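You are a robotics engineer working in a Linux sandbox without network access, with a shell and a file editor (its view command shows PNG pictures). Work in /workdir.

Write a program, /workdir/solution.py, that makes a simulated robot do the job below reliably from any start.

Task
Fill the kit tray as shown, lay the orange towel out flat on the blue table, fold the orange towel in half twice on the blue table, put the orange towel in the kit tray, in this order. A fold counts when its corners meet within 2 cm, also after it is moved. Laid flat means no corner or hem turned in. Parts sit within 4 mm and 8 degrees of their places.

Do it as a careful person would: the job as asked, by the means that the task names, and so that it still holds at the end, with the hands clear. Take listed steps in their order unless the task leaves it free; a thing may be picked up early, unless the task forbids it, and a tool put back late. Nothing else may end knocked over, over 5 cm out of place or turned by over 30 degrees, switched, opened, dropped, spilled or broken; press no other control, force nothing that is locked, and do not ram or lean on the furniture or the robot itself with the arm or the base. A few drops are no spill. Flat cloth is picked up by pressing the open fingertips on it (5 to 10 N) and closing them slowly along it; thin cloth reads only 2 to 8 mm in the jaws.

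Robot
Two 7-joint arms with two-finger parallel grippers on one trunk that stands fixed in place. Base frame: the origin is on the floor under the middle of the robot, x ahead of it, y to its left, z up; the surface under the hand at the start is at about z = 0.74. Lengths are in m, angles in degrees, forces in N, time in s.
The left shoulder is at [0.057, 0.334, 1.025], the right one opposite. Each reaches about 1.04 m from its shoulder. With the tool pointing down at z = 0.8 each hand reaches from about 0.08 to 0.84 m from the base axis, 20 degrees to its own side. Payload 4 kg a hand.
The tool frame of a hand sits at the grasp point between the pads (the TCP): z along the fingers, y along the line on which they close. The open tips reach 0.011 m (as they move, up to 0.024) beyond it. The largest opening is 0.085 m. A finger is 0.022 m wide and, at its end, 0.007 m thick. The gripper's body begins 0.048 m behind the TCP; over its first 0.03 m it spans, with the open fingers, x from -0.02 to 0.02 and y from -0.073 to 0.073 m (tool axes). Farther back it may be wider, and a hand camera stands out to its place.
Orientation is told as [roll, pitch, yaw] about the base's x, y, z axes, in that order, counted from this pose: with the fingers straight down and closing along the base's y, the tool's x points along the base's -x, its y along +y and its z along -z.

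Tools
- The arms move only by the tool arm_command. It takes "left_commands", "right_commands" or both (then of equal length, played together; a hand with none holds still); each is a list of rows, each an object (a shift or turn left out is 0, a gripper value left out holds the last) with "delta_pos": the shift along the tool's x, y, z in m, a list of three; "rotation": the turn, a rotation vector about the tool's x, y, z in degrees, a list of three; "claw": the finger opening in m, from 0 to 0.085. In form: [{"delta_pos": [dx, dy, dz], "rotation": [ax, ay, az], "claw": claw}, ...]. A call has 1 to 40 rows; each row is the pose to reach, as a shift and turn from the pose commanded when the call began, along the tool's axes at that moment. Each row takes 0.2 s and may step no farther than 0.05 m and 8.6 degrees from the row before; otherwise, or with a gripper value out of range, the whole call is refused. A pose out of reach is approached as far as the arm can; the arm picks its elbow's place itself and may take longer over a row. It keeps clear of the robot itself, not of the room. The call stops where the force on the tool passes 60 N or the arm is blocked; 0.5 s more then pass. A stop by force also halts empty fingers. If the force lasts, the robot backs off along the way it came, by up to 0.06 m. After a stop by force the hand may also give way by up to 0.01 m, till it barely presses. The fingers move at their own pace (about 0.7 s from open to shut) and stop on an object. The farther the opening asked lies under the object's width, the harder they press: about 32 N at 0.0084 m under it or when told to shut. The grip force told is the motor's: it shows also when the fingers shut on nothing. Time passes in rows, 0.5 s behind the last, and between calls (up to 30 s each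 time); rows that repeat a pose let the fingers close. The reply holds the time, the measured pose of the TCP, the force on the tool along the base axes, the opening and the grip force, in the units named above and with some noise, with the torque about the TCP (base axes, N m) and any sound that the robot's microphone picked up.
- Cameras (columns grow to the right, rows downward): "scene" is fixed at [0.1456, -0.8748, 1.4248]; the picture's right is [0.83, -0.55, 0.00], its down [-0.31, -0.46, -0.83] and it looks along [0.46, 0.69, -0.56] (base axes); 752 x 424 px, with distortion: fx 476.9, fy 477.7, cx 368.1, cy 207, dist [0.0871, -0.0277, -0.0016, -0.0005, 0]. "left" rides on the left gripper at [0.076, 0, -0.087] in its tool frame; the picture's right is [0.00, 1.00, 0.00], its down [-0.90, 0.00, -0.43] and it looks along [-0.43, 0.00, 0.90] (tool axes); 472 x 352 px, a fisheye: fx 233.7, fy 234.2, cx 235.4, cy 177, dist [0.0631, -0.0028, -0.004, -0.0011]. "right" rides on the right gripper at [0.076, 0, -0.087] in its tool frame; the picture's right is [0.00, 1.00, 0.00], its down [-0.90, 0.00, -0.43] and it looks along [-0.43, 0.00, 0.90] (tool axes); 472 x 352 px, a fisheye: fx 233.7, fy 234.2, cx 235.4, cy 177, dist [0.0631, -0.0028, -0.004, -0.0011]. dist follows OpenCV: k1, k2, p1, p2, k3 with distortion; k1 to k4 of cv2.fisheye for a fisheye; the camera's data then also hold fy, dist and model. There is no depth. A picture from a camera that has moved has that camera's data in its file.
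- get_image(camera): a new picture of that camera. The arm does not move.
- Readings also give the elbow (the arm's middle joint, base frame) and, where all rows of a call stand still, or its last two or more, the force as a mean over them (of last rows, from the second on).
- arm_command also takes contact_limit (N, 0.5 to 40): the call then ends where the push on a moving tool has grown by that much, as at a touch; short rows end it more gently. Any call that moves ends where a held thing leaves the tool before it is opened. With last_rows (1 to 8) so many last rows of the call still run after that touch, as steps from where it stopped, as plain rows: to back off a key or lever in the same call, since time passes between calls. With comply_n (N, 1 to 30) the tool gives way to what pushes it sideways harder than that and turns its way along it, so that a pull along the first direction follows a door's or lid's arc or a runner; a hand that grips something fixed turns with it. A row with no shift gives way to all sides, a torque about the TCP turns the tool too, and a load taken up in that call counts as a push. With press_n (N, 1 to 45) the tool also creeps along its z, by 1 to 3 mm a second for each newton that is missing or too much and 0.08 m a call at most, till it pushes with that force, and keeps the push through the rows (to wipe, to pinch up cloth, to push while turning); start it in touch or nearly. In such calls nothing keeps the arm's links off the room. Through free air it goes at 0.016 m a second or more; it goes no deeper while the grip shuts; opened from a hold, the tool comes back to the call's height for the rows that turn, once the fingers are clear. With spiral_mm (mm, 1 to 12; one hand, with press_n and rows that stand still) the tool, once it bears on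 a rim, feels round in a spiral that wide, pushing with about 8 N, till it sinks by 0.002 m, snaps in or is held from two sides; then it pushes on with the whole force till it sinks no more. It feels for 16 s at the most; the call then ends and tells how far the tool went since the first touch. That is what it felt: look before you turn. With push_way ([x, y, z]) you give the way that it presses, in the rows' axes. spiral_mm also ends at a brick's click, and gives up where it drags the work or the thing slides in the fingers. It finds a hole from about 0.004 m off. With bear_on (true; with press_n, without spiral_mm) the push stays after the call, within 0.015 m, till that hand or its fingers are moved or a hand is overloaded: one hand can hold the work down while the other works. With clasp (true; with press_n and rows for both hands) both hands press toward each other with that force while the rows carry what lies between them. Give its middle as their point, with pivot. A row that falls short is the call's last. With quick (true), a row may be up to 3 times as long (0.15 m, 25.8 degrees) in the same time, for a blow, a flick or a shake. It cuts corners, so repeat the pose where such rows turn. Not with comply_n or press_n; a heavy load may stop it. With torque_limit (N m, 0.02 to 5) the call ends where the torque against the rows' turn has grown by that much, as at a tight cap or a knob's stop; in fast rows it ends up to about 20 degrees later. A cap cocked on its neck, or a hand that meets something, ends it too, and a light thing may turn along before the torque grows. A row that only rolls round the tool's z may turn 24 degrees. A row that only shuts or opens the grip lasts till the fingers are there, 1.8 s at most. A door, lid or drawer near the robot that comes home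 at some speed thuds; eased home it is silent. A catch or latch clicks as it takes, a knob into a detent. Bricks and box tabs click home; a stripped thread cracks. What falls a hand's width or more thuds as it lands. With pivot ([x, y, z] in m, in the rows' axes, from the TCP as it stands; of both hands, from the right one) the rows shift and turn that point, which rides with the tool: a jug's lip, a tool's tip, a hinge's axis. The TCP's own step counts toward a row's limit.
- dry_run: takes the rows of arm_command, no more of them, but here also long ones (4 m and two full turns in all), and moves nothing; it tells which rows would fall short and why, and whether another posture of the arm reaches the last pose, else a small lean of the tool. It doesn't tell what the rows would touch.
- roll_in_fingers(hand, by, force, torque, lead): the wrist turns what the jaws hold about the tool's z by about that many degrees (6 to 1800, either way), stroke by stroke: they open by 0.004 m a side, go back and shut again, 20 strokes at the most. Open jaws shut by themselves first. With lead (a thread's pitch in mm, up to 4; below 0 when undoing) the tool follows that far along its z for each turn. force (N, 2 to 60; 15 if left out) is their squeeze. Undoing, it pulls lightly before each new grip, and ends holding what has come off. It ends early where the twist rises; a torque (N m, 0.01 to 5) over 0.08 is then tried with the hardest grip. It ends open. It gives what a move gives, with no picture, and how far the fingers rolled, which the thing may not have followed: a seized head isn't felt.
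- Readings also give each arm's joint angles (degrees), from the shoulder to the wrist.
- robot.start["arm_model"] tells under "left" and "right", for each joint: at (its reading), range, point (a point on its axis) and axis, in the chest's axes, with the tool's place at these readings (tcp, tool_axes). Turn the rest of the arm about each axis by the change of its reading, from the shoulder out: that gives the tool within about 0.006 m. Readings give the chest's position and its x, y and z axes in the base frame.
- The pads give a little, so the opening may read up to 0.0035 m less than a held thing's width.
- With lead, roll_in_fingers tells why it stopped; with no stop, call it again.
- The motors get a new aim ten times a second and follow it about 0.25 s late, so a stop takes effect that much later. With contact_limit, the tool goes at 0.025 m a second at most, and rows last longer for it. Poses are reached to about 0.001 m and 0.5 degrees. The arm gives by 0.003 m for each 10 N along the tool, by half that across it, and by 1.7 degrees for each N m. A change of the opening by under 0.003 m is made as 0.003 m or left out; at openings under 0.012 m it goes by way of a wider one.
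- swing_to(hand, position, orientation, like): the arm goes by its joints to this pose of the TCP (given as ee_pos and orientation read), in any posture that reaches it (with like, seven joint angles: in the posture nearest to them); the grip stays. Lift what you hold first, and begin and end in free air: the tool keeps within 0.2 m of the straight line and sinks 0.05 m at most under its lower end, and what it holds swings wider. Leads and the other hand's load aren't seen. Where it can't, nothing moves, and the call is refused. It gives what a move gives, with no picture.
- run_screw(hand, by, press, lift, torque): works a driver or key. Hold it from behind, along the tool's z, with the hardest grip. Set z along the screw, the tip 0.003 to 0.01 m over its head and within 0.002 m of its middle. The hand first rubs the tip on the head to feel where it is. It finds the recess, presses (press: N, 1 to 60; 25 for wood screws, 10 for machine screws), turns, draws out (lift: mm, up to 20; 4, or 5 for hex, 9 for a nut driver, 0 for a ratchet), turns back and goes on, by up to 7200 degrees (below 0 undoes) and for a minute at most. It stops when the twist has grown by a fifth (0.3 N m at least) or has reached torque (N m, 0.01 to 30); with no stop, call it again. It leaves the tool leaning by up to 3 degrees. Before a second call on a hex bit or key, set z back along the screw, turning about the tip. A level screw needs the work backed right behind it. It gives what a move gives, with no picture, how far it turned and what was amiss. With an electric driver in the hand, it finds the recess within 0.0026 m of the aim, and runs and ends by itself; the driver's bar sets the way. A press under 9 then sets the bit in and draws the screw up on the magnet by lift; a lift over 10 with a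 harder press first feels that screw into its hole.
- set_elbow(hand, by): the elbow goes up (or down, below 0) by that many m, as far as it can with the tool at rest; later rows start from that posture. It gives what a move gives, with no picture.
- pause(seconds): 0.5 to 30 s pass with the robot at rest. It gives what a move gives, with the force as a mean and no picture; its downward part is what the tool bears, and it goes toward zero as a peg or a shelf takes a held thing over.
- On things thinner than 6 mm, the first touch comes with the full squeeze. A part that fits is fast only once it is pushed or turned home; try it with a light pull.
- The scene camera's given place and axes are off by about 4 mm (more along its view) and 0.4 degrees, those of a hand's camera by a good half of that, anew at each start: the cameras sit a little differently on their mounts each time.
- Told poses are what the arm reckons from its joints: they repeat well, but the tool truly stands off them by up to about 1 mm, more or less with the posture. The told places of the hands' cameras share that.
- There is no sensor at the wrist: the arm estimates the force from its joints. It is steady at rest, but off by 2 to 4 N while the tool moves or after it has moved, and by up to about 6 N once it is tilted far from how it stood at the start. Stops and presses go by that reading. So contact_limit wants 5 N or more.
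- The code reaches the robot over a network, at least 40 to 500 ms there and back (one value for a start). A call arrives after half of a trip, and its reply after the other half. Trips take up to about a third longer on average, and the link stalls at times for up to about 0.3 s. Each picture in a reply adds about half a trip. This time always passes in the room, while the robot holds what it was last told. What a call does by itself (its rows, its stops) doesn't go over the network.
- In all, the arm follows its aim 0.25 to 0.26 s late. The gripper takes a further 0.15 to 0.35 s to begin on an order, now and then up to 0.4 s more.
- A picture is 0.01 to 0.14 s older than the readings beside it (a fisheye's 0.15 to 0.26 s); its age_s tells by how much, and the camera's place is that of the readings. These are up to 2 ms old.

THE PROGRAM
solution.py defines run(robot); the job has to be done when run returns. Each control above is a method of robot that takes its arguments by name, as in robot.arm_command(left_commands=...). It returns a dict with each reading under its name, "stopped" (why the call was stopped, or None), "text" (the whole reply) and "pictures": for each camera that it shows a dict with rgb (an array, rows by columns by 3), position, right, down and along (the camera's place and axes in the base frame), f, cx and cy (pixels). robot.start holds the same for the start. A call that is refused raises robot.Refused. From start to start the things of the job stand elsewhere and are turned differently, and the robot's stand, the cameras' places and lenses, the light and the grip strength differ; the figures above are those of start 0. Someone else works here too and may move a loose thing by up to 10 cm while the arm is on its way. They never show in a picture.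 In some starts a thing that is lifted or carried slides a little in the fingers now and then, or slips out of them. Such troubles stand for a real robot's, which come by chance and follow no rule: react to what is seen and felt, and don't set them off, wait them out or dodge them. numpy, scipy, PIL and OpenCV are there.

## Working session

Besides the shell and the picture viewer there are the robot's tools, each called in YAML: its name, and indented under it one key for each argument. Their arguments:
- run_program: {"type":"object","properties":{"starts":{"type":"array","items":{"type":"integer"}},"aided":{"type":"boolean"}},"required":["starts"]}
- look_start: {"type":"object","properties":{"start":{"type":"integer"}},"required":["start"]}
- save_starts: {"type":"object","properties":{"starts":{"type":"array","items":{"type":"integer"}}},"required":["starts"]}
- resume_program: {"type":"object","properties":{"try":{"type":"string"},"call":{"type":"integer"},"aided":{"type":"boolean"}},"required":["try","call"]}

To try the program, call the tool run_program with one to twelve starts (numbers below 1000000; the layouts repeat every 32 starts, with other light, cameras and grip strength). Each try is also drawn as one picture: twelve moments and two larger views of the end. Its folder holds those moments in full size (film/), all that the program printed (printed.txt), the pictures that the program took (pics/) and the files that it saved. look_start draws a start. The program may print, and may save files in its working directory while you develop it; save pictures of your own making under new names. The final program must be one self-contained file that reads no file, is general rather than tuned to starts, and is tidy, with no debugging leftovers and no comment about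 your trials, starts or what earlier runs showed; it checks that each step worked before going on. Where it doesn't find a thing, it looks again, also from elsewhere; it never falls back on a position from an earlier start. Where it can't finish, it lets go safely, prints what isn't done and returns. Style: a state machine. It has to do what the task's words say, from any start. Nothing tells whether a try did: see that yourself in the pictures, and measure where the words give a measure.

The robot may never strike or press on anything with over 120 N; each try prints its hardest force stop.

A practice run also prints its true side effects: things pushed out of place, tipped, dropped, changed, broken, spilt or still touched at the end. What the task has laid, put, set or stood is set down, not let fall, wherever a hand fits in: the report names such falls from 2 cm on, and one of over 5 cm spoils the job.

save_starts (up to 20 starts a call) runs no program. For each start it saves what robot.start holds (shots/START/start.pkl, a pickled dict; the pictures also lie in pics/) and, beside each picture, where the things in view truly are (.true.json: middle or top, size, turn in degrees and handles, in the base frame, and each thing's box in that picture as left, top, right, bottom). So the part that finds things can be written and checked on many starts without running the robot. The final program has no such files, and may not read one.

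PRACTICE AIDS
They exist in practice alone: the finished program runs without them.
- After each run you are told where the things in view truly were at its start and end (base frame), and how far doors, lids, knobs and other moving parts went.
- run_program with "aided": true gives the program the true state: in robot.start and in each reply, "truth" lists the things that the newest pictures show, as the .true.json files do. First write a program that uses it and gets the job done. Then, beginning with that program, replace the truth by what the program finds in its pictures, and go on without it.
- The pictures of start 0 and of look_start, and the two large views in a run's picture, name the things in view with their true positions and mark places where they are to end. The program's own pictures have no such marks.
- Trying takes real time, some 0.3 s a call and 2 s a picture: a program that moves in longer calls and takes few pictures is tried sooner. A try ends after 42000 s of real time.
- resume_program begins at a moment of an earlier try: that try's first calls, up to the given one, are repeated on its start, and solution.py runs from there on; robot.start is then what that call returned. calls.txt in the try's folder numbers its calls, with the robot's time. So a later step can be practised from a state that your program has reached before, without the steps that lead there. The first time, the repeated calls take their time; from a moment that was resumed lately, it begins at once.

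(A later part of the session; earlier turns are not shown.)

View /workdir/view/a.png

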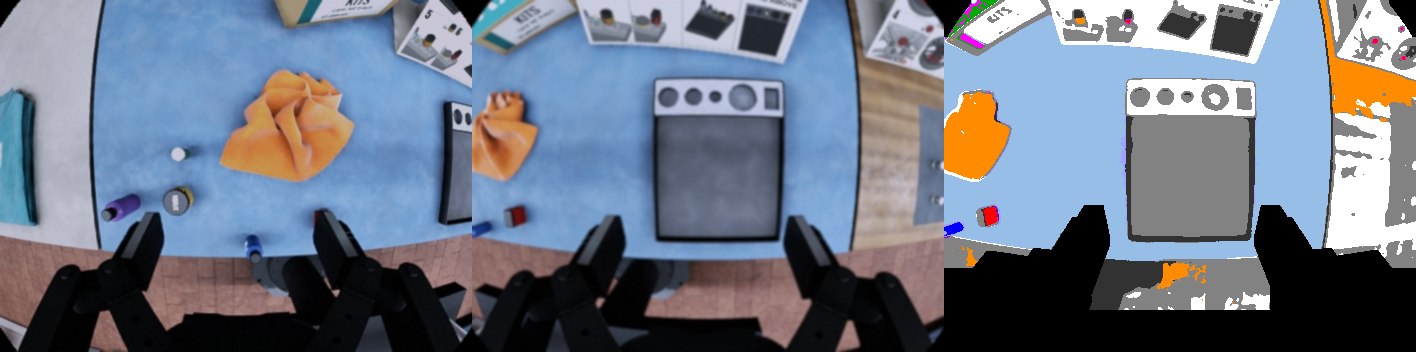

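```bash
cd /workdir && wc -l src/* && cat src/a_motion.py src/b_view.py
```

```text
  223 src/a_motion.py
  116 src/b_view.py
  349 src/c_things.py
  278 src/d_plan.py
  190 src/e_towel.py
  457 src/f_job.py
   61 src/z_debug.py
    9 src/z_trial.py
 1683 total
import copy
import itertools
from dataclasses import dataclass, replace
from functools import cached_property, lru_cache

import cv2
import numpy as np
from scipy import ndimage
from scipy.optimize import least_squares
from scipy.sparse import csr_matrix
from scipy.sparse.csgraph import dijkstra
from scipy.spatial import cKDTree
from scipy.spatial.transform import Rotation

# ---------------------------------------------------------------- geometry

HANDS = ("left", "right")
SIDE = {"left": 1.0, "right": -1.0}
SHOULDER = {hand: np.array([0.057, 0.334 * SIDE[hand], 1.025]) for hand in HANDS}
UPPER_ARM, FOREARM, WRIST_BEHIND_TCP = 0.42, 0.314, 0.31
WRIST_REACH = 0.718
OPEN = 0.085
TABLE_Z = 0.74
UP = np.array([0.0, 0.0, 1.0])


class Setback(Exception):
    """A step did not work out; the state machine looks again and retries."""


def unit(angle):
    """The level unit vector with this azimuth (degrees)."""
    return np.array([np.cos(np.radians(angle)), np.sin(np.radians(angle)), 0.0])


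def azimuth(v):
    return float(np.degrees(np.arctan2(v[1], v[0])))


def wrap(angle, period=360.0):
    return (angle + period / 2) % period - period / 2


def at_height(p, z):
    return np.array([p[0], p[1], z])


def flat_distance(a, b):
    return float(np.hypot(a[0] - b[0], a[1] - b[1]))


def tip_length(width):
    """How far the fingertips stand beyond the TCP at this opening."""
    return np.sqrt(0.0575 ** 2 - (width / 2 - 0.0055) ** 2) - 0.033


def box_points(x, y, z, spacing=0.008):
    """Points that fill a box, given by its ranges."""
    ticks = [np.linspace(a, b, int(abs(b - a) / spacing) + 2) for a, b in (x, y, z)]
    return np.stack(np.meshgrid(*ticks), -1).reshape(-1, 3)


def finger_boxes(width):
    """The pads and links of both fingers in the tool frame."""
    tip, half = tip_length(width), width / 2
    pieces = [(0.011, half, half + 0.007, tip - 0.040, tip),
              (0.008, half, half + 0.012, tip - 0.040, tip - 0.007),
              (0.014, half, half + 0.016, tip - 0.046, tip - 0.038),
              (0.017, half, half + 0.034, tip - 0.070, tip - 0.046)]
    return [box_points((-x, x), (side * inner, side * outer), (back, front), 0.01)
            for x, inner, outer, back, front in pieces for side in (1, -1)]


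@lru_cache
def hand_points(width):
    """The whole hand with its camera and wrist, in the tool frame."""
    return np.vstack(finger_boxes(width) + [
        box_points((-0.020, 0.020), (-0.073, 0.073), (-0.078, -0.048), 0.016),
        box_points((-0.040, 0.040), (-0.045, 0.045), (-0.140, -0.078), 0.02),
        box_points((-0.062, 0.100), (-0.030, 0.030), (-0.140, -0.078), 0.02),
        box_points((-0.045, 0.045), (-0.045, 0.045), (-0.350, -0.140), 0.05)])


@dataclass(frozen=True)
class Pose:
    """A TCP pose. head: azimuth of the camera's side of the hand; tilt: how far the
    fingers point that way; roll: a turn about that level direction."""
    p: np.ndarray
    head: float
    tilt: float = 0.0
    roll: float = 0.0

    @cached_property
    def axes(self):
        turn = Rotation.from_euler("ZXY", [self.head + 180, -self.roll, self.tilt], degrees=True)
        return turn.as_matrix() * [-1, 1, -1]

    @classmethod
    def of_tips(cls, point, head, tilt=0.0, roll=0.0, width=0.0):
        """The pose that has the middle of the fingertips at the point."""
        pose = cls(np.asarray(point, float), head, tilt, roll)
        return pose.shifted(-pose.axes[:, 2] * tip_length(width))

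    @classmethod
    def of_camera(cls, point, head, tilt):
        """The pose that has the hand camera at the point; tilt 25 looks straight down."""
        pose = cls(np.asarray(point, float), head, tilt)
        return pose.shifted(-pose.axes @ [0.076, 0.0, -0.087])

    @classmethod
    def of_turn(cls, point, turn):
        """From the rotation that the robot's orientation readings describe."""
        yaw, roll, tilt = turn.as_euler("ZXY", degrees=True)
        return cls(np.asarray(point, float), wrap(yaw - 180), tilt, -roll)

    def leaning(self, toward, angle):
        """Swung about the shut fingertips, so that they point that much more toward an azimuth."""
        swing = Rotation.from_rotvec(angle * unit(toward - 90), degrees=True)
        return Pose.of_turn(self.tips() + swing.apply(self.p - self.tips()),
                            swing * Rotation.from_matrix(self.axes * [-1, 1, -1]))

    def tips(self, width=0.0):
        return self.p + self.axes[:, 2] * tip_length(width)

    def shifted(self, by):
        return replace(self, p=self.p + by)

    def raised_to(self, z):
        return replace(self, p=at_height(self.p, max(z, self.p[2])))


def wrist_turn(hand, pose):
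    """How far the hand is turned from the middle of its last joint's range."""
    return wrap(pose.head - azimuth(pose.p - SHOULDER[hand]))


def in_reach(hand, pose):
    """Whether the arm gets there with its elbow up and ahead of the shoulder."""
    wrist = pose.p - WRIST_BEHIND_TCP * pose.axes[:, 2] - SHOULDER[hand]
    return (0.28 < np.linalg.norm(wrist) < WRIST_REACH and abs(wrist_turn(hand, pose)) < 140
            and np.linalg.norm(wrist - UP * UPPER_ARM) > FOREARM + 0.03)


# ---------------------------------------------------------------- arms

class Arms:
    """Moves both arms through poses given in the base frame."""

    def __init__(self, robot):
        self.robot = robot
        self.reading = robot.pause(seconds=0.5)

    def pose(self, hand):
        turn = Rotation.from_euler("xyz", self.reading[hand + "_orientation"], degrees=True)
        return Pose.of_turn(self.reading[hand + "_ee_pos"], turn)

    def width(self, hand):
        return self.reading[hand + "_width"]

    def force(self, hand):
        return np.array(self.reading[hand + "_contact_force"])

    def follow(self, paths, step=0.045, claw=None, **options):
        """Takes each hand through its list of poses, in step with the other hand.
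        Returns why the move was stopped, or None."""
        rows = self._interpolate(paths, step)
        count = len(next(iter(rows.values())))
        for first in range(0, count, 40):
            commands = {hand + "_commands": self._relative(hand, poses[first:first + 40], claw)
                        for hand, poses in rows.items()}
            self.reading = self.robot.arm_command(**commands, **options)
            if self.reading["stopped"]:
                return self.reading["stopped"]
            if any(np.linalg.norm(self.pose(hand).p - poses[:first + 40][-1].p) > 0.02
                   for hand, poses in rows.items()):
                return "out of reach"
        return None

    def move(self, paths, **options):
        """As follow, for moves that have to arrive."""
        stopped = self.follow(paths, **options)
        if stopped:
            raise Setback(f"a move ended early ({stopped})")

    def stay(self, hands, claws, **options):
        """Rows without a shift, one for each finger opening (None keeps it)."""
        rows = [{} if claw is None else {"claw": float(claw)} for claw in claws]
        rows = [dict(row, delta_pos=[0.0, 0.0, 0.0]) for row in rows]
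        self.reading = self.robot.arm_command(**{hand + "_commands": rows for hand in hands}, **options)

    def is_twisted(self, hand):
        joints = self.reading[hand + "_joint angles"]
        return abs(joints[2]) > 60 or joints[1] < -10 or abs(joints[4]) > 100 or joints[3] < 0

    def unwind(self, hand, pose):
        """Goes to the pose by the joints, into the plain elbow-up posture."""
        like = [-azimuth(pose.p - SHOULDER[hand]), 15, 0, 95, 0, 50, 0]
        self.reading = self.robot.swing_to(hand=hand, position=pose.p.tolist(), like=like,
                                           orientation=[0.0, pose.tilt, wrap(pose.head + 180)])

    def _interpolate(self, paths, step):
        def numbers(hand, pose):
            head = azimuth(pose.p - SHOULDER[hand]) + wrist_turn(hand, pose)
            return [*pose.p, head, pose.tilt, pose.roll]

        knots = np.array([[numbers(hand, pose) for pose in [self.pose(hand), *path]]
                          for hand, path in paths.items()])
        rows = []
        for a, b in zip(knots.swapaxes(0, 1), knots.swapaxes(0, 1)[1:]):
            shift = np.linalg.norm((b - a)[:, :3], axis=1).max()
            turn = np.linalg.norm((b - a)[:, 3:], axis=1).max()
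            n = int(max(shift / step, turn / 7.0)) + 1
            rows += [a + (b - a) * (i + 1) / n for i in range(n)]
        return {hand: [Pose(row[k, :3], *row[k, 3:]) for row in rows] for k, hand in enumerate(paths)}

    def _relative(self, hand, poses, claw):
        start = self.pose(hand)
        back = start.axes.T
        grip = {} if claw is None else {"claw": float(claw)}
        return [{"delta_pos": (back @ (pose.p - start.p)).tolist(),
                 "rotation": Rotation.from_matrix(back @ pose.axes).as_rotvec(degrees=True).tolist(),
                 **grip} for pose in poses]


# ---------------------------------------------------------------- pictures

UNSEEN, OTHER, TABLE, DARK, GREY, LIGHT, BLUISH, PURPLE, BLUE, GREEN, YELLOW, RED, ORANGE = range(13)
TABLE_COLOUR = np.float32([0.45, 0.61, 0.79])


def classify(rgb):
    """Colour classes of a picture that is balanced on the table's blue."""
    hue, sat, value = cv2.split(cv2.cvtColor(rgb, cv2.COLOR_RGB2HSV))
    coloured = sat * value > 0.07
    grey = ~coloured | (value < 0.22) | (sat < 0.31 + 0.25 * np.maximum(0, 0.7 - value))
    yellow_from = 65 - 40 * sat
    rules = [(BLUE, coloured & (abs(hue - 217) < 14) & (sat > 0.70 - 0.1 * value)),
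             (TABLE, ~grey & (hue > 195) & (hue < 217)),
             (BLUISH, ~grey & (hue >= 217) & (hue <= 231)),
             (PURPLE, coloured & (abs(hue - 262) < 31) & (sat > 0.31)),
             (GREEN, coloured & (abs(hue - 145) < 45) & (sat > 0.25)),
             (RED, coloured & (abs(wrap(hue + 12)) < 20) & (sat > 0.45)),
             (YELLOW, coloured & (hue > yellow_from) & (hue < 85) & (sat > 0.25)),
             (ORANGE, coloured & (hue > 8) & (hue <= yellow_from) & (sat > 0.25)),
             (DARK, grey & (value < 0.3)),
             (GREY, grey & (value < 0.62)),
             (LIGHT, grey)]
    return np.select([mask for _, mask in rules], [label for label, _ in rules], OTHER).astype(np.uint8)


def largest_blob(mask):
    labels, count = ndimage.label(mask)
    return labels == 1 + np.argmax(np.bincount(labels.ravel())[1:]) if count else mask


def convex_fill(canvas, pixels, value):
    hull = cv2.convexHull(np.round(np.clip(pixels, -1e4, 1e4) * 16).astype(np.int32))
    cv2.fillConvexPoly(canvas, hull, value, shift=4)


def climb(score, start, steps, halvings):
    """Pattern search for the greatest score. Returns the place and its score."""
    place, steps = np.array(start, float), np.array(steps, float)
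    best = score(place)
    for _ in range(halvings):
        for _ in range(12):
            before = best
            for move in np.vstack([np.diag(steps), -np.diag(steps)]):
                if move.any() and (value := score(place + move)) > best:
                    place, best = place + move, value
            if best == before:
                break
        steps /= 2
    return place, best


class View:
    """One picture of a hand camera, with its geometry and colour classes."""

    def __init__(self, picture, pose, width):
        self.pose, self.width = pose, width
        self.position = np.array(picture["position"])
        self.axes = np.array([picture[name] for name in ("right", "down", "along")])
        self.focus = np.array([picture["f"], picture["fy"]])
        self.centre = np.array([picture["cx"], picture["cy"]])
        self.lens = np.poly1d([*picture["dist"][::-1], 1.0])
        rgb = cv2.GaussianBlur(np.asarray(picture["rgb"], np.float32) / 255, (0, 0), 0.6)
        self.rgb = rgb * self._balance(rgb)
        self.labels = classify(self.rgb)
        self._blank_hand()

    def remounted(self, mount_error):
        """The same picture, with the camera shifted and turned on its mount."""
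        view = copy.copy(self)
        view.position = self.position + self.pose.axes @ mount_error[:3]
        view.axes = Rotation.from_rotvec(self.pose.axes @ mount_error[3:], degrees=True).apply(self.axes)
        return view

    def project(self, points):
        d = (np.asarray(points) - self.position) @ self.axes.T
        across = np.hypot(d[..., 0], d[..., 1]) + 1e-12
        angle = np.minimum(np.arctan2(across, d[..., 2]), 1.5)
        return d[..., :2] * (angle * self.lens(angle ** 2) / across)[..., None] * self.focus + self.centre

    def on_plane(self, pixels, z):
        """Where the rays through these pixels meet a level plane."""
        d = (np.asarray(pixels, float) - self.centre) / self.focus
        bent = np.linalg.norm(d, axis=-1, keepdims=True) + 1e-12
        angles = np.linspace(0, 1.5, 300)
        angle = np.interp(bent, angles * self.lens(angles ** 2), angles)
        ray = np.concatenate([d / bent * np.sin(angle), np.cos(angle)], -1) @ self.axes
        return self.position + ray * (z - self.position[2]) / np.minimum(ray[..., 2:], -1e-3)

    def sample(self, image, points, interpolation=cv2.INTER_LINEAR):
        """The image's values at a two-dimensional array of points."""
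        return cv2.remap(image, self.project(points).astype(np.float32), None, interpolation)

    def labels_at(self, points):
        return self.sample(self.labels, points, cv2.INTER_NEAREST)

    @staticmethod
    def _balance(rgb):
        hue, sat, value = cv2.split(cv2.cvtColor(rgb, cv2.COLOR_RGB2HSV))
        table = (abs(hue - 205) < 25) & (sat > 0.12) & (value > 0.35)
        if table.sum() < 500:
            return np.ones(3, np.float32)
        chroma = sat * value
        table &= chroma > 0.75 * np.percentile(chroma[table], 80)
        return TABLE_COLOUR / np.median(rgb[table], axis=0)

    def _blank_hand(self):
        hidden = np.zeros_like(self.labels)
        for box in finger_boxes(self.width):
            convex_fill(hidden, self.project(self.pose.p + box @ self.pose.axes.T), 1)
        rows, columns = np.indices(hidden.shape)
        right, down = (columns - self.centre[0]) / self.focus[0], (rows - self.centre[1]) / self.focus[1]
        hidden[(np.hypot(right, down) > 1.18) | (down > 0.58) | ((down > 0.4) & (abs(right) > 0.4))] = 1
        self.labels[cv2.dilate(hidden, np.ones((7, 7), np.uint8)) > 0] = UNSEEN
```

```bash
cd /workdir && cat src/c_things.py
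```

```text
# ---------------------------------------------------------------- table and tray

@dataclass(frozen=True)
class Frame:
    """A level frame: its origin, and the azimuth of its x axis."""
    origin: np.ndarray
    ahead: float

    def point(self, x, y, z=TABLE_Z):
        x, y, z = (np.asarray(v, float)[..., None] for v in (x, y, z))
        return at_height(self.origin, 0) + x * unit(self.ahead) + y * unit(self.ahead + 90) + z * UP

    def coordinates(self, points):
        d = np.asarray(points) - self.origin
        return d @ unit(self.ahead), d @ unit(self.ahead + 90)

    def nudged(self, x, y, turn):
        return replace(self, origin=self.point(x, y), ahead=self.ahead + turn)


@dataclass(frozen=True)
class Table(Frame):
    """The origin is the point of the near edge that lies closest to the robot."""
    right_end: float
    left_end: float

    FREE_DEPTH = 0.39  # the card and the carton stand behind this

    def carries(self, points, margin=0.0):
        x, y = self.coordinates(points)
        return (x > margin) & (x < 0.55) & (y > self.right_end + margin) & (y < self.left_end - margin)


def find_table(views):
    grid = Frame(np.zeros(3), 0).point(*np.mgrid[0:1.3:0.004, -1.2:1.2:0.004])
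    blue = np.any([view.labels_at(grid) == TABLE for view in views], axis=0)
    points = grid[largest_blob(ndimage.binary_opening(blue, iterations=3))]
    if len(points) < 6000:
        raise Setback("the blue table is not in sight")
    outline = points[cv2.convexHull(np.float32(points[:, :2]), returnPoints=False).ravel()]
    sides = [(a, b) for a, b in itertools.combinations(outline, 2) if flat_distance(a, b) > 0.3]

    def support(side):
        normal = unit(wrap(azimuth(side[1] - side[0]) + 90, 180))
        depth = (points - side[0]) @ normal
        return np.count_nonzero(abs(depth) < 0.008) if depth.min() > -0.008 else 0

    a, b = max(sides, key=support)
    ahead = wrap(azimuth(b - a) + 90, 180)
    along = outline @ unit(ahead + 90)
    return Table(unit(ahead) * (a @ unit(ahead)), ahead, along.min(), along.max())


class Tray(Frame):
    """The origin is the middle of the row of pockets."""
    FLOOR_Z, SEAT_Z, INSERT_Z, RIM_Z = 0.744, 0.748, 0.770, 0.772
    HALF_WIDTH, NEAR_END, FAR_END, WALL = 0.126, -0.282, 0.038, 0.005
    INSERT_HALF_DEPTH = 0.034

    def pocket(self, kind):
        return self.point(0, kind.pocket_y, self.SEAT_Z)

    def surface_z(self, points):
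        """The height of the tray, or of the table beside it, under these points."""
        x, y = self.coordinates(points)
        inside = np.minimum(np.minimum(x - self.NEAR_END, self.FAR_END - x), self.HALF_WIDTH - abs(y))
        return np.select([inside < 0, inside < self.WALL, x > -self.INSERT_HALF_DEPTH],
                         [TABLE_Z, self.RIM_Z, self.INSERT_Z], self.FLOOR_Z)


@lru_cache
def insert_edges():
    """Points on the edges of the light insert, and the directions toward their light side."""
    def rectangle(y, half_x, half_y, light):
        for sign in (1, -1):
            for s in np.arange(0.003 - half_y, half_y - 0.002, 0.003):
                yield sign * half_x, y + s, sign * light, 0
            for s in np.arange(0.003 - half_x, half_x - 0.002, 0.003):
                yield s, y + sign * half_y, 0, sign * light

    rows = list(rectangle(0, Tray.INSERT_HALF_DEPTH, Tray.HALF_WIDTH - 0.0035, -1))
    for kind in KIT:
        if kind.is_round:
            radius = kind.width / 2 + 0.001
            rows += [(radius * np.cos(a), kind.pocket_y + radius * np.sin(a), np.cos(a), np.sin(a))
                     for a in np.arange(0, 2 * np.pi, 0.003 / radius)]
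        else:
            rows += rectangle(kind.pocket_y, kind.length / 2 + 0.001, kind.width / 2 + 0.001, 1)
    return np.array(rows).T


def fit_tray(guess, view):
    """Lays the insert's edges over the picture. Returns the tray and the share of edges that show."""
    x, y, toward_x, toward_y = insert_edges()
    brightness = np.ascontiguousarray(view.rgb[..., 0])

    def contrast(tray, spread):
        offsets = spread * np.array([[1], [0.5], [-0.5], [-1]])
        points = tray.point(x + offsets * toward_x, y + offsets * toward_y, Tray.INSERT_Z)
        rise = [0.5, 0.5, -0.5, -0.5] @ view.sample(brightness, points)
        return np.tanh(3 * rise) * (view.labels_at(points) != UNSEEN).all(0)

    tray = guess
    for spread in (0.006, 0.002):
        best, _ = climb(lambda d: contrast(tray.nudged(*d), spread).sum(), [0, 0, 0],
                        [spread / 2, spread / 2, 300 * spread], 4)
        tray = tray.nudged(*best)
    return tray, np.mean(contrast(tray, 0.003) > 0.25)


def calibrate(tray, views):
    """How the camera sits off on its mount (a shift and a turn, in tool axes), from
    pictures of the insert taken with the hand turned different ways."""
    x, y, toward_x, toward_y = insert_edges()
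    offsets = np.linspace(-0.003, 0.003, 13)[:, None]
    sightings = []
    for view in views:
        seen, _ = fit_tray(tray, view)
        points = seen.point(x + offsets * toward_x, y + offsets * toward_y, Tray.INSERT_Z)
        rise = np.diff(view.sample(np.ascontiguousarray(view.rgb[..., 0]), points), axis=0)
        weight = np.maximum(rise, 0) ** 2 + 1e-9
        edge = (weight * (offsets[1:] + offsets[:-1]) / 2).sum(0) / weight.sum(0)
        clear = (rise.sum(0) > 0.12) & (view.labels_at(points) != UNSEEN).all(0)
        if clear.mean() < 0.5:
            raise Setback("the tray's pockets do not show clearly")
        pixels = view.project(seen.point(x + edge * toward_x, y + edge * toward_y, Tray.INSERT_Z))
        sightings.append((view, pixels, clear))

    scale = np.array([0.002] * 3 + [0.2] * 3 + [0.02, 0.02, 5])

    def misfit(unknowns):
        mount_error, nudge = np.split(unknowns * scale, [6])
        misses = [3 * unknowns]
        for view, pixels, clear in sightings:
            a, b = tray.nudged(*nudge).coordinates(view.remounted(mount_error).on_plane(pixels, Tray.INSERT_Z))
            misses.append(1000 * ((a - x) * toward_x + (b - y) * toward_y)[clear])
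        return np.concatenate(misses)

    fit = least_squares(misfit, np.zeros(9))
    if fit.fun.std() > 0.9 or abs(fit.x[:6]).max() > 4:
        raise Setback("the pictures of the tray do not agree")
    return (fit.x * scale)[:6]


def find_tray(table, views):
    """Searches the table for the insert's pattern of light and dark."""
    cell = 0.003
    x, y = np.mgrid[0.1:0.55:cell, table.right_end - 0.05:table.left_end:cell]
    grid = table.point(x, y, Tray.INSERT_Z)
    edge_x, edge_y, toward_x, toward_y = insert_edges()
    found = []
    for view in views:
        picture = view.sample(np.minimum(view.rgb[..., 0], view.rgb[..., 2]), grid)
        matches = []
        for turn in range(-24, 25, 3):
            stencil = np.zeros((71, 101), np.float32)
            for sign in (1, -1):
                spots = Frame(np.zeros(3), turn).point(edge_x + 0.004 * sign * toward_x,
                                                       edge_y + 0.004 * sign * toward_y)
                np.add.at(stencil, tuple(np.round(spots[:, :2] / cell + [35, 50]).astype(int).T), sign)
            match = cv2.filter2D(picture, -1, stencil)
            matches.append((match.max(), turn, grid.reshape(-1, 3)[match.argmax()]))
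        _, turn, middle = max(matches, key=lambda m: m[0])
        found.append(fit_tray(Tray(middle, table.ahead + turn), view))
    tray, share = max(found, key=lambda f: f[1])
    return tray if share > 0.4 else None


# ---------------------------------------------------------------- the kit's parts

def rings(*profile):
    """Points of a solid of revolution, from (radius, height) pairs."""
    return np.array([r * unit(a) + z * UP for r, z in profile for a in range(0, 360, 15)])


@dataclass(frozen=True, eq=False)
class Kind:
    """A part of the kit; its own z runs from the foot to the cap."""
    name: str
    width: float
    length: float
    height: float
    grip_height: float
    pocket_y: float
    body_colour: int
    body: np.ndarray
    cap_colour: int
    cap: np.ndarray
    labelled: bool = False
    give: float = 0.0015  # how much less than its width it reads in the jaws

    @property
    def is_round(self):
        return self.width == self.length


# In the order of the card's steps.
KIT = [
    Kind("gloss bottle", 0.038, 0.038, 0.117, 0.069, 0.0974,
         PURPLE, rings((0.018, 0), (0.019, 0.002), (0.019, 0.045), (0.019, 0.088), (0.0103, 0.098)),
         DARK, rings((0.0103, 0.098), (0.0103, 0.117)), labelled=True),
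    Kind("rain repellent bottle", 0.032, 0.032, 0.086, 0.046, 0.0494,
         BLUE, rings((0.015, 0), (0.016, 0.002), (0.016, 0.03), (0.016, 0.061), (0.0098, 0.070)),
         DARK, rings((0.0098, 0.070), (0.0098, 0.086)), labelled=True),
    Kind("scent vial", 0.022, 0.022, 0.066, 0.046, 0.0086,
         GREEN, rings((0.0105, 0), (0.0105, 0.047)), LIGHT, rings((0.0105, 0.047), (0.0095, 0.066))),
    Kind("wax pot", 0.052, 0.052, 0.048, 0.042, -0.0433,
         YELLOW, rings((0.0255, 0), (0.0255, 0.036)), DARK, rings((0.025, 0.036), (0.025, 0.048))),
    Kind("applicator block", 0.028, 0.042, 0.052, 0.044, -0.0993,
         RED, box_points((-0.014, 0.014), (-0.021, 0.021), (0, 0.042), 0.02),
         DARK, box_points((-0.013, 0.013), (-0.020, 0.020), (0.042, 0.052), 0.02), give=0.005),
]


@dataclass(frozen=True)
class Part:
    kind: Kind
    middle: np.ndarray
    axes: np.ndarray
    is_seated: bool = False

    def place(self, points):
        """From the part's own frame into the base frame."""
        return self.middle + (points - UP * self.kind.height / 2) @ self.axes.T

    @property
    def points(self):
        return self.place(np.vstack([self.kind.body, self.kind.cap]))

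    def contains_any(self, points):
        own = (points - self.middle) @ self.axes + UP * self.kind.height / 2
        return any(((own > solid.min(0)) & (own < solid.max(0))).all(1).any()
                   for solid in (self.kind.body, self.kind.cap))

    @property
    def lean(self):
        return np.degrees(np.arccos(np.clip(self.axes[2, 2], -1, 1)))

    def moved(self, x, y, z=0.0, turn=0.0, tip=0.0):
        """Shifted, turned about the upright, and tipped farther the way that it leans."""
        hinge = unit(azimuth(self.axes[:, 2]) + 90)
        rotation = cv2.Rodrigues(UP * np.radians(turn))[0] @ cv2.Rodrigues(hinge * np.radians(tip))[0]
        return Part(self.kind, self.middle + [x, y, z], rotation @ self.axes)


def seated(kind, tray):
    """The part as it stands in its pocket."""
    axes = Rotation.from_euler("z", tray.ahead + 90, degrees=True).as_matrix()
    return Part(kind, tray.pocket(kind) + UP * kind.height / 2, axes, is_seated=True)


class Match:
    """Tells how well a part in a given pose agrees with the colours in one picture."""
    ZOOM = 3

    def __init__(self, kind, view):
        self.view = view
        body, cap = np.full((2, ORANGE + 1), -0.4, np.float32)
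        body[[GREY, LIGHT, BLUISH]] = (0, 0.4, 0.5) if kind.labelled else (-0.5, -0.8, -0.2)
        cap[[DARK, GREY, LIGHT, BLUISH]] = (0.8, 0.5, -0.2, 0.1) if kind.cap_colour == DARK else (-0.4, 0.3, 0.8, 0.1)
        body[[TABLE, kind.body_colour]], cap[[TABLE, kind.body_colour]] = (-1, 1), -1
        body[[UNSEEN, OTHER]] = cap[[UNSEEN, OTHER]] = 0
        layers = body[view.labels], cap[view.labels], np.float32(view.labels == kind.body_colour)
        self.body, self.cap, self.own = (cv2.resize(layer, None, fx=self.ZOOM, fy=self.ZOOM) for layer in layers)

    def tally(self, part):
        """Of the pixels that the part covers: their worth, their number, and the number in its own colour."""
        floor = [-np.inf, -np.inf, Tray.INSERT_Z if part.is_seated else 0]
        solids = [np.maximum(part.place(solid), floor) for solid in (part.kind.body, part.kind.cap)]
        outlines = [(self.view.project(solid) + 0.5) * self.ZOOM - 0.5 for solid in solids]
        size = self.body.shape[::-1]
        low = np.clip(np.vstack(outlines).min(0) - 1, 0, size).astype(int)
        high = np.clip(np.vstack(outlines).max(0) + 2, 0, size).astype(int)
        if (high <= low).any():
            return 0.0, 0, 0.0
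        canvas = np.zeros((high - low)[::-1], np.uint8)
        cap_in_front = (self.view.position - solids[1][0]) @ part.axes[:, 2] > 0
        for piece in (0, 1) if cap_in_front else (1, 0):
            convex_fill(canvas, outlines[piece] - low, piece + 1)
        window = np.s_[low[1]:high[1], low[0]:high[0]]
        body, cap = canvas == 1, canvas == 2
        worth = self.body[window][body].sum() + self.cap[window][cap].sum()
        return worth, np.count_nonzero(canvas), self.own[window][canvas > 0].sum()

    def score(self, part):
        return self.tally(part)[0]

    def quality(self, part):
        worth, count, _ = self.tally(part)
        return worth / max(count, 200)


def resting_turns(kind):
    """The ways in which the part can rest: on its foot, on a side, on its cap."""
    spins = [0] if kind.is_round else [0, 90]
    turns = [0] if kind.is_round else range(0, 180, 30)
    leans = (0, 180) if kind.height < 2 * kind.width else (0,)
    angles = [(turn, lean, 0) for lean in leans for turn in turns]
    angles += [(turn, 90, spin) for turn in range(0, 360, 30) for spin in spins]
    return Rotation.from_euler("ZYZ", angles, degrees=True).as_matrix()


def refine(part, matches, step=0.004, free=False):
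    """Shifts and turns the part to its best agreement; free lets it also rise and tip."""
    turn = 0 if part.kind.is_round and abs(part.axes[2, 2]) > 0.999 else 8
    best, _ = climb(lambda d: sum(match.score(part.moved(*d)) for match in matches),
                    np.zeros(5), [step, step, step * free, turn, 8 * free], 5)
    return part.moved(*best)


def find_part(kind, views, table, tray):
    """The pose that explains the pictures best, or None."""
    matches = [Match(kind, view) for view in views]
    sightings = []
    for view in views:
        _, _, stats, centroids = cv2.connectedComponentsWithStats(np.uint8(view.labels == kind.body_colour))
        blobs = [(area, pixel) for area, pixel in zip(stats[1:, cv2.CC_STAT_AREA], centroids[1:])
                 if area > 6 and table.carries(view.on_plane(pixel, TABLE_Z + 0.03), -0.03)]
        sightings += [(view, pixel) for _, pixel in sorted(blobs, key=lambda blob: -blob[0])[:3]]
    guesses = {}
    for (number, (view, pixel)), axes in itertools.product(enumerate(sightings), resting_turns(kind)):
        part = Part(kind, np.zeros(3), axes)
        body, bottom = part.place(UP * kind.body[:, 2].max() / 2), part.points[:, 2].min()
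        for level in (TABLE_Z, Tray.FLOOR_Z, Tray.INSERT_Z):
            guess = part.moved(*view.on_plane(pixel, level + body[2] - bottom) - body)
            if level == TABLE_Z or abs(tray.surface_z(guess.middle) - level) < 0.003:
                score = sum(match.score(guess) for match in matches)
                guesses.setdefault((number, round(part.lean), level), []).append((score, guess))
    leaders = sorted((max(group, key=lambda g: g[0]) for group in guesses.values()), key=lambda g: -g[0])
    leaders = [guess for _, guess in leaders]
    fits = [refine(guess, matches) for stance in (0, 90, 180)
            for guess in [guess for guess in leaders if round(guess.lean) == stance][:3]]
    if not fits:
        return None
    if not kind.is_round:
        fits += [refine(part.moved(0, 0, 0, turn), matches) for part in fits for turn in (60, 120)]

    def evidence(part):
        worth, _, own = np.sum([match.tally(part) for match in matches], axis=0)
        return min(worth, 6 * own) * (1.1 if part.lean < 1 else 1) * (1.25 if part.is_seated else 1)

    part = max([*fits, seated(kind, tray)], key=evidence)
    if part.lean > 1 and len(views) > 1:
        propped = refine(part, matches, free=True)
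        if evidence(propped) > 1.1 * evidence(part) and propped.points[:, 2].min() > TABLE_Z - 0.004:
            part = propped
    return part if max(match.quality(part) for match in matches) > 0.2 else None
```

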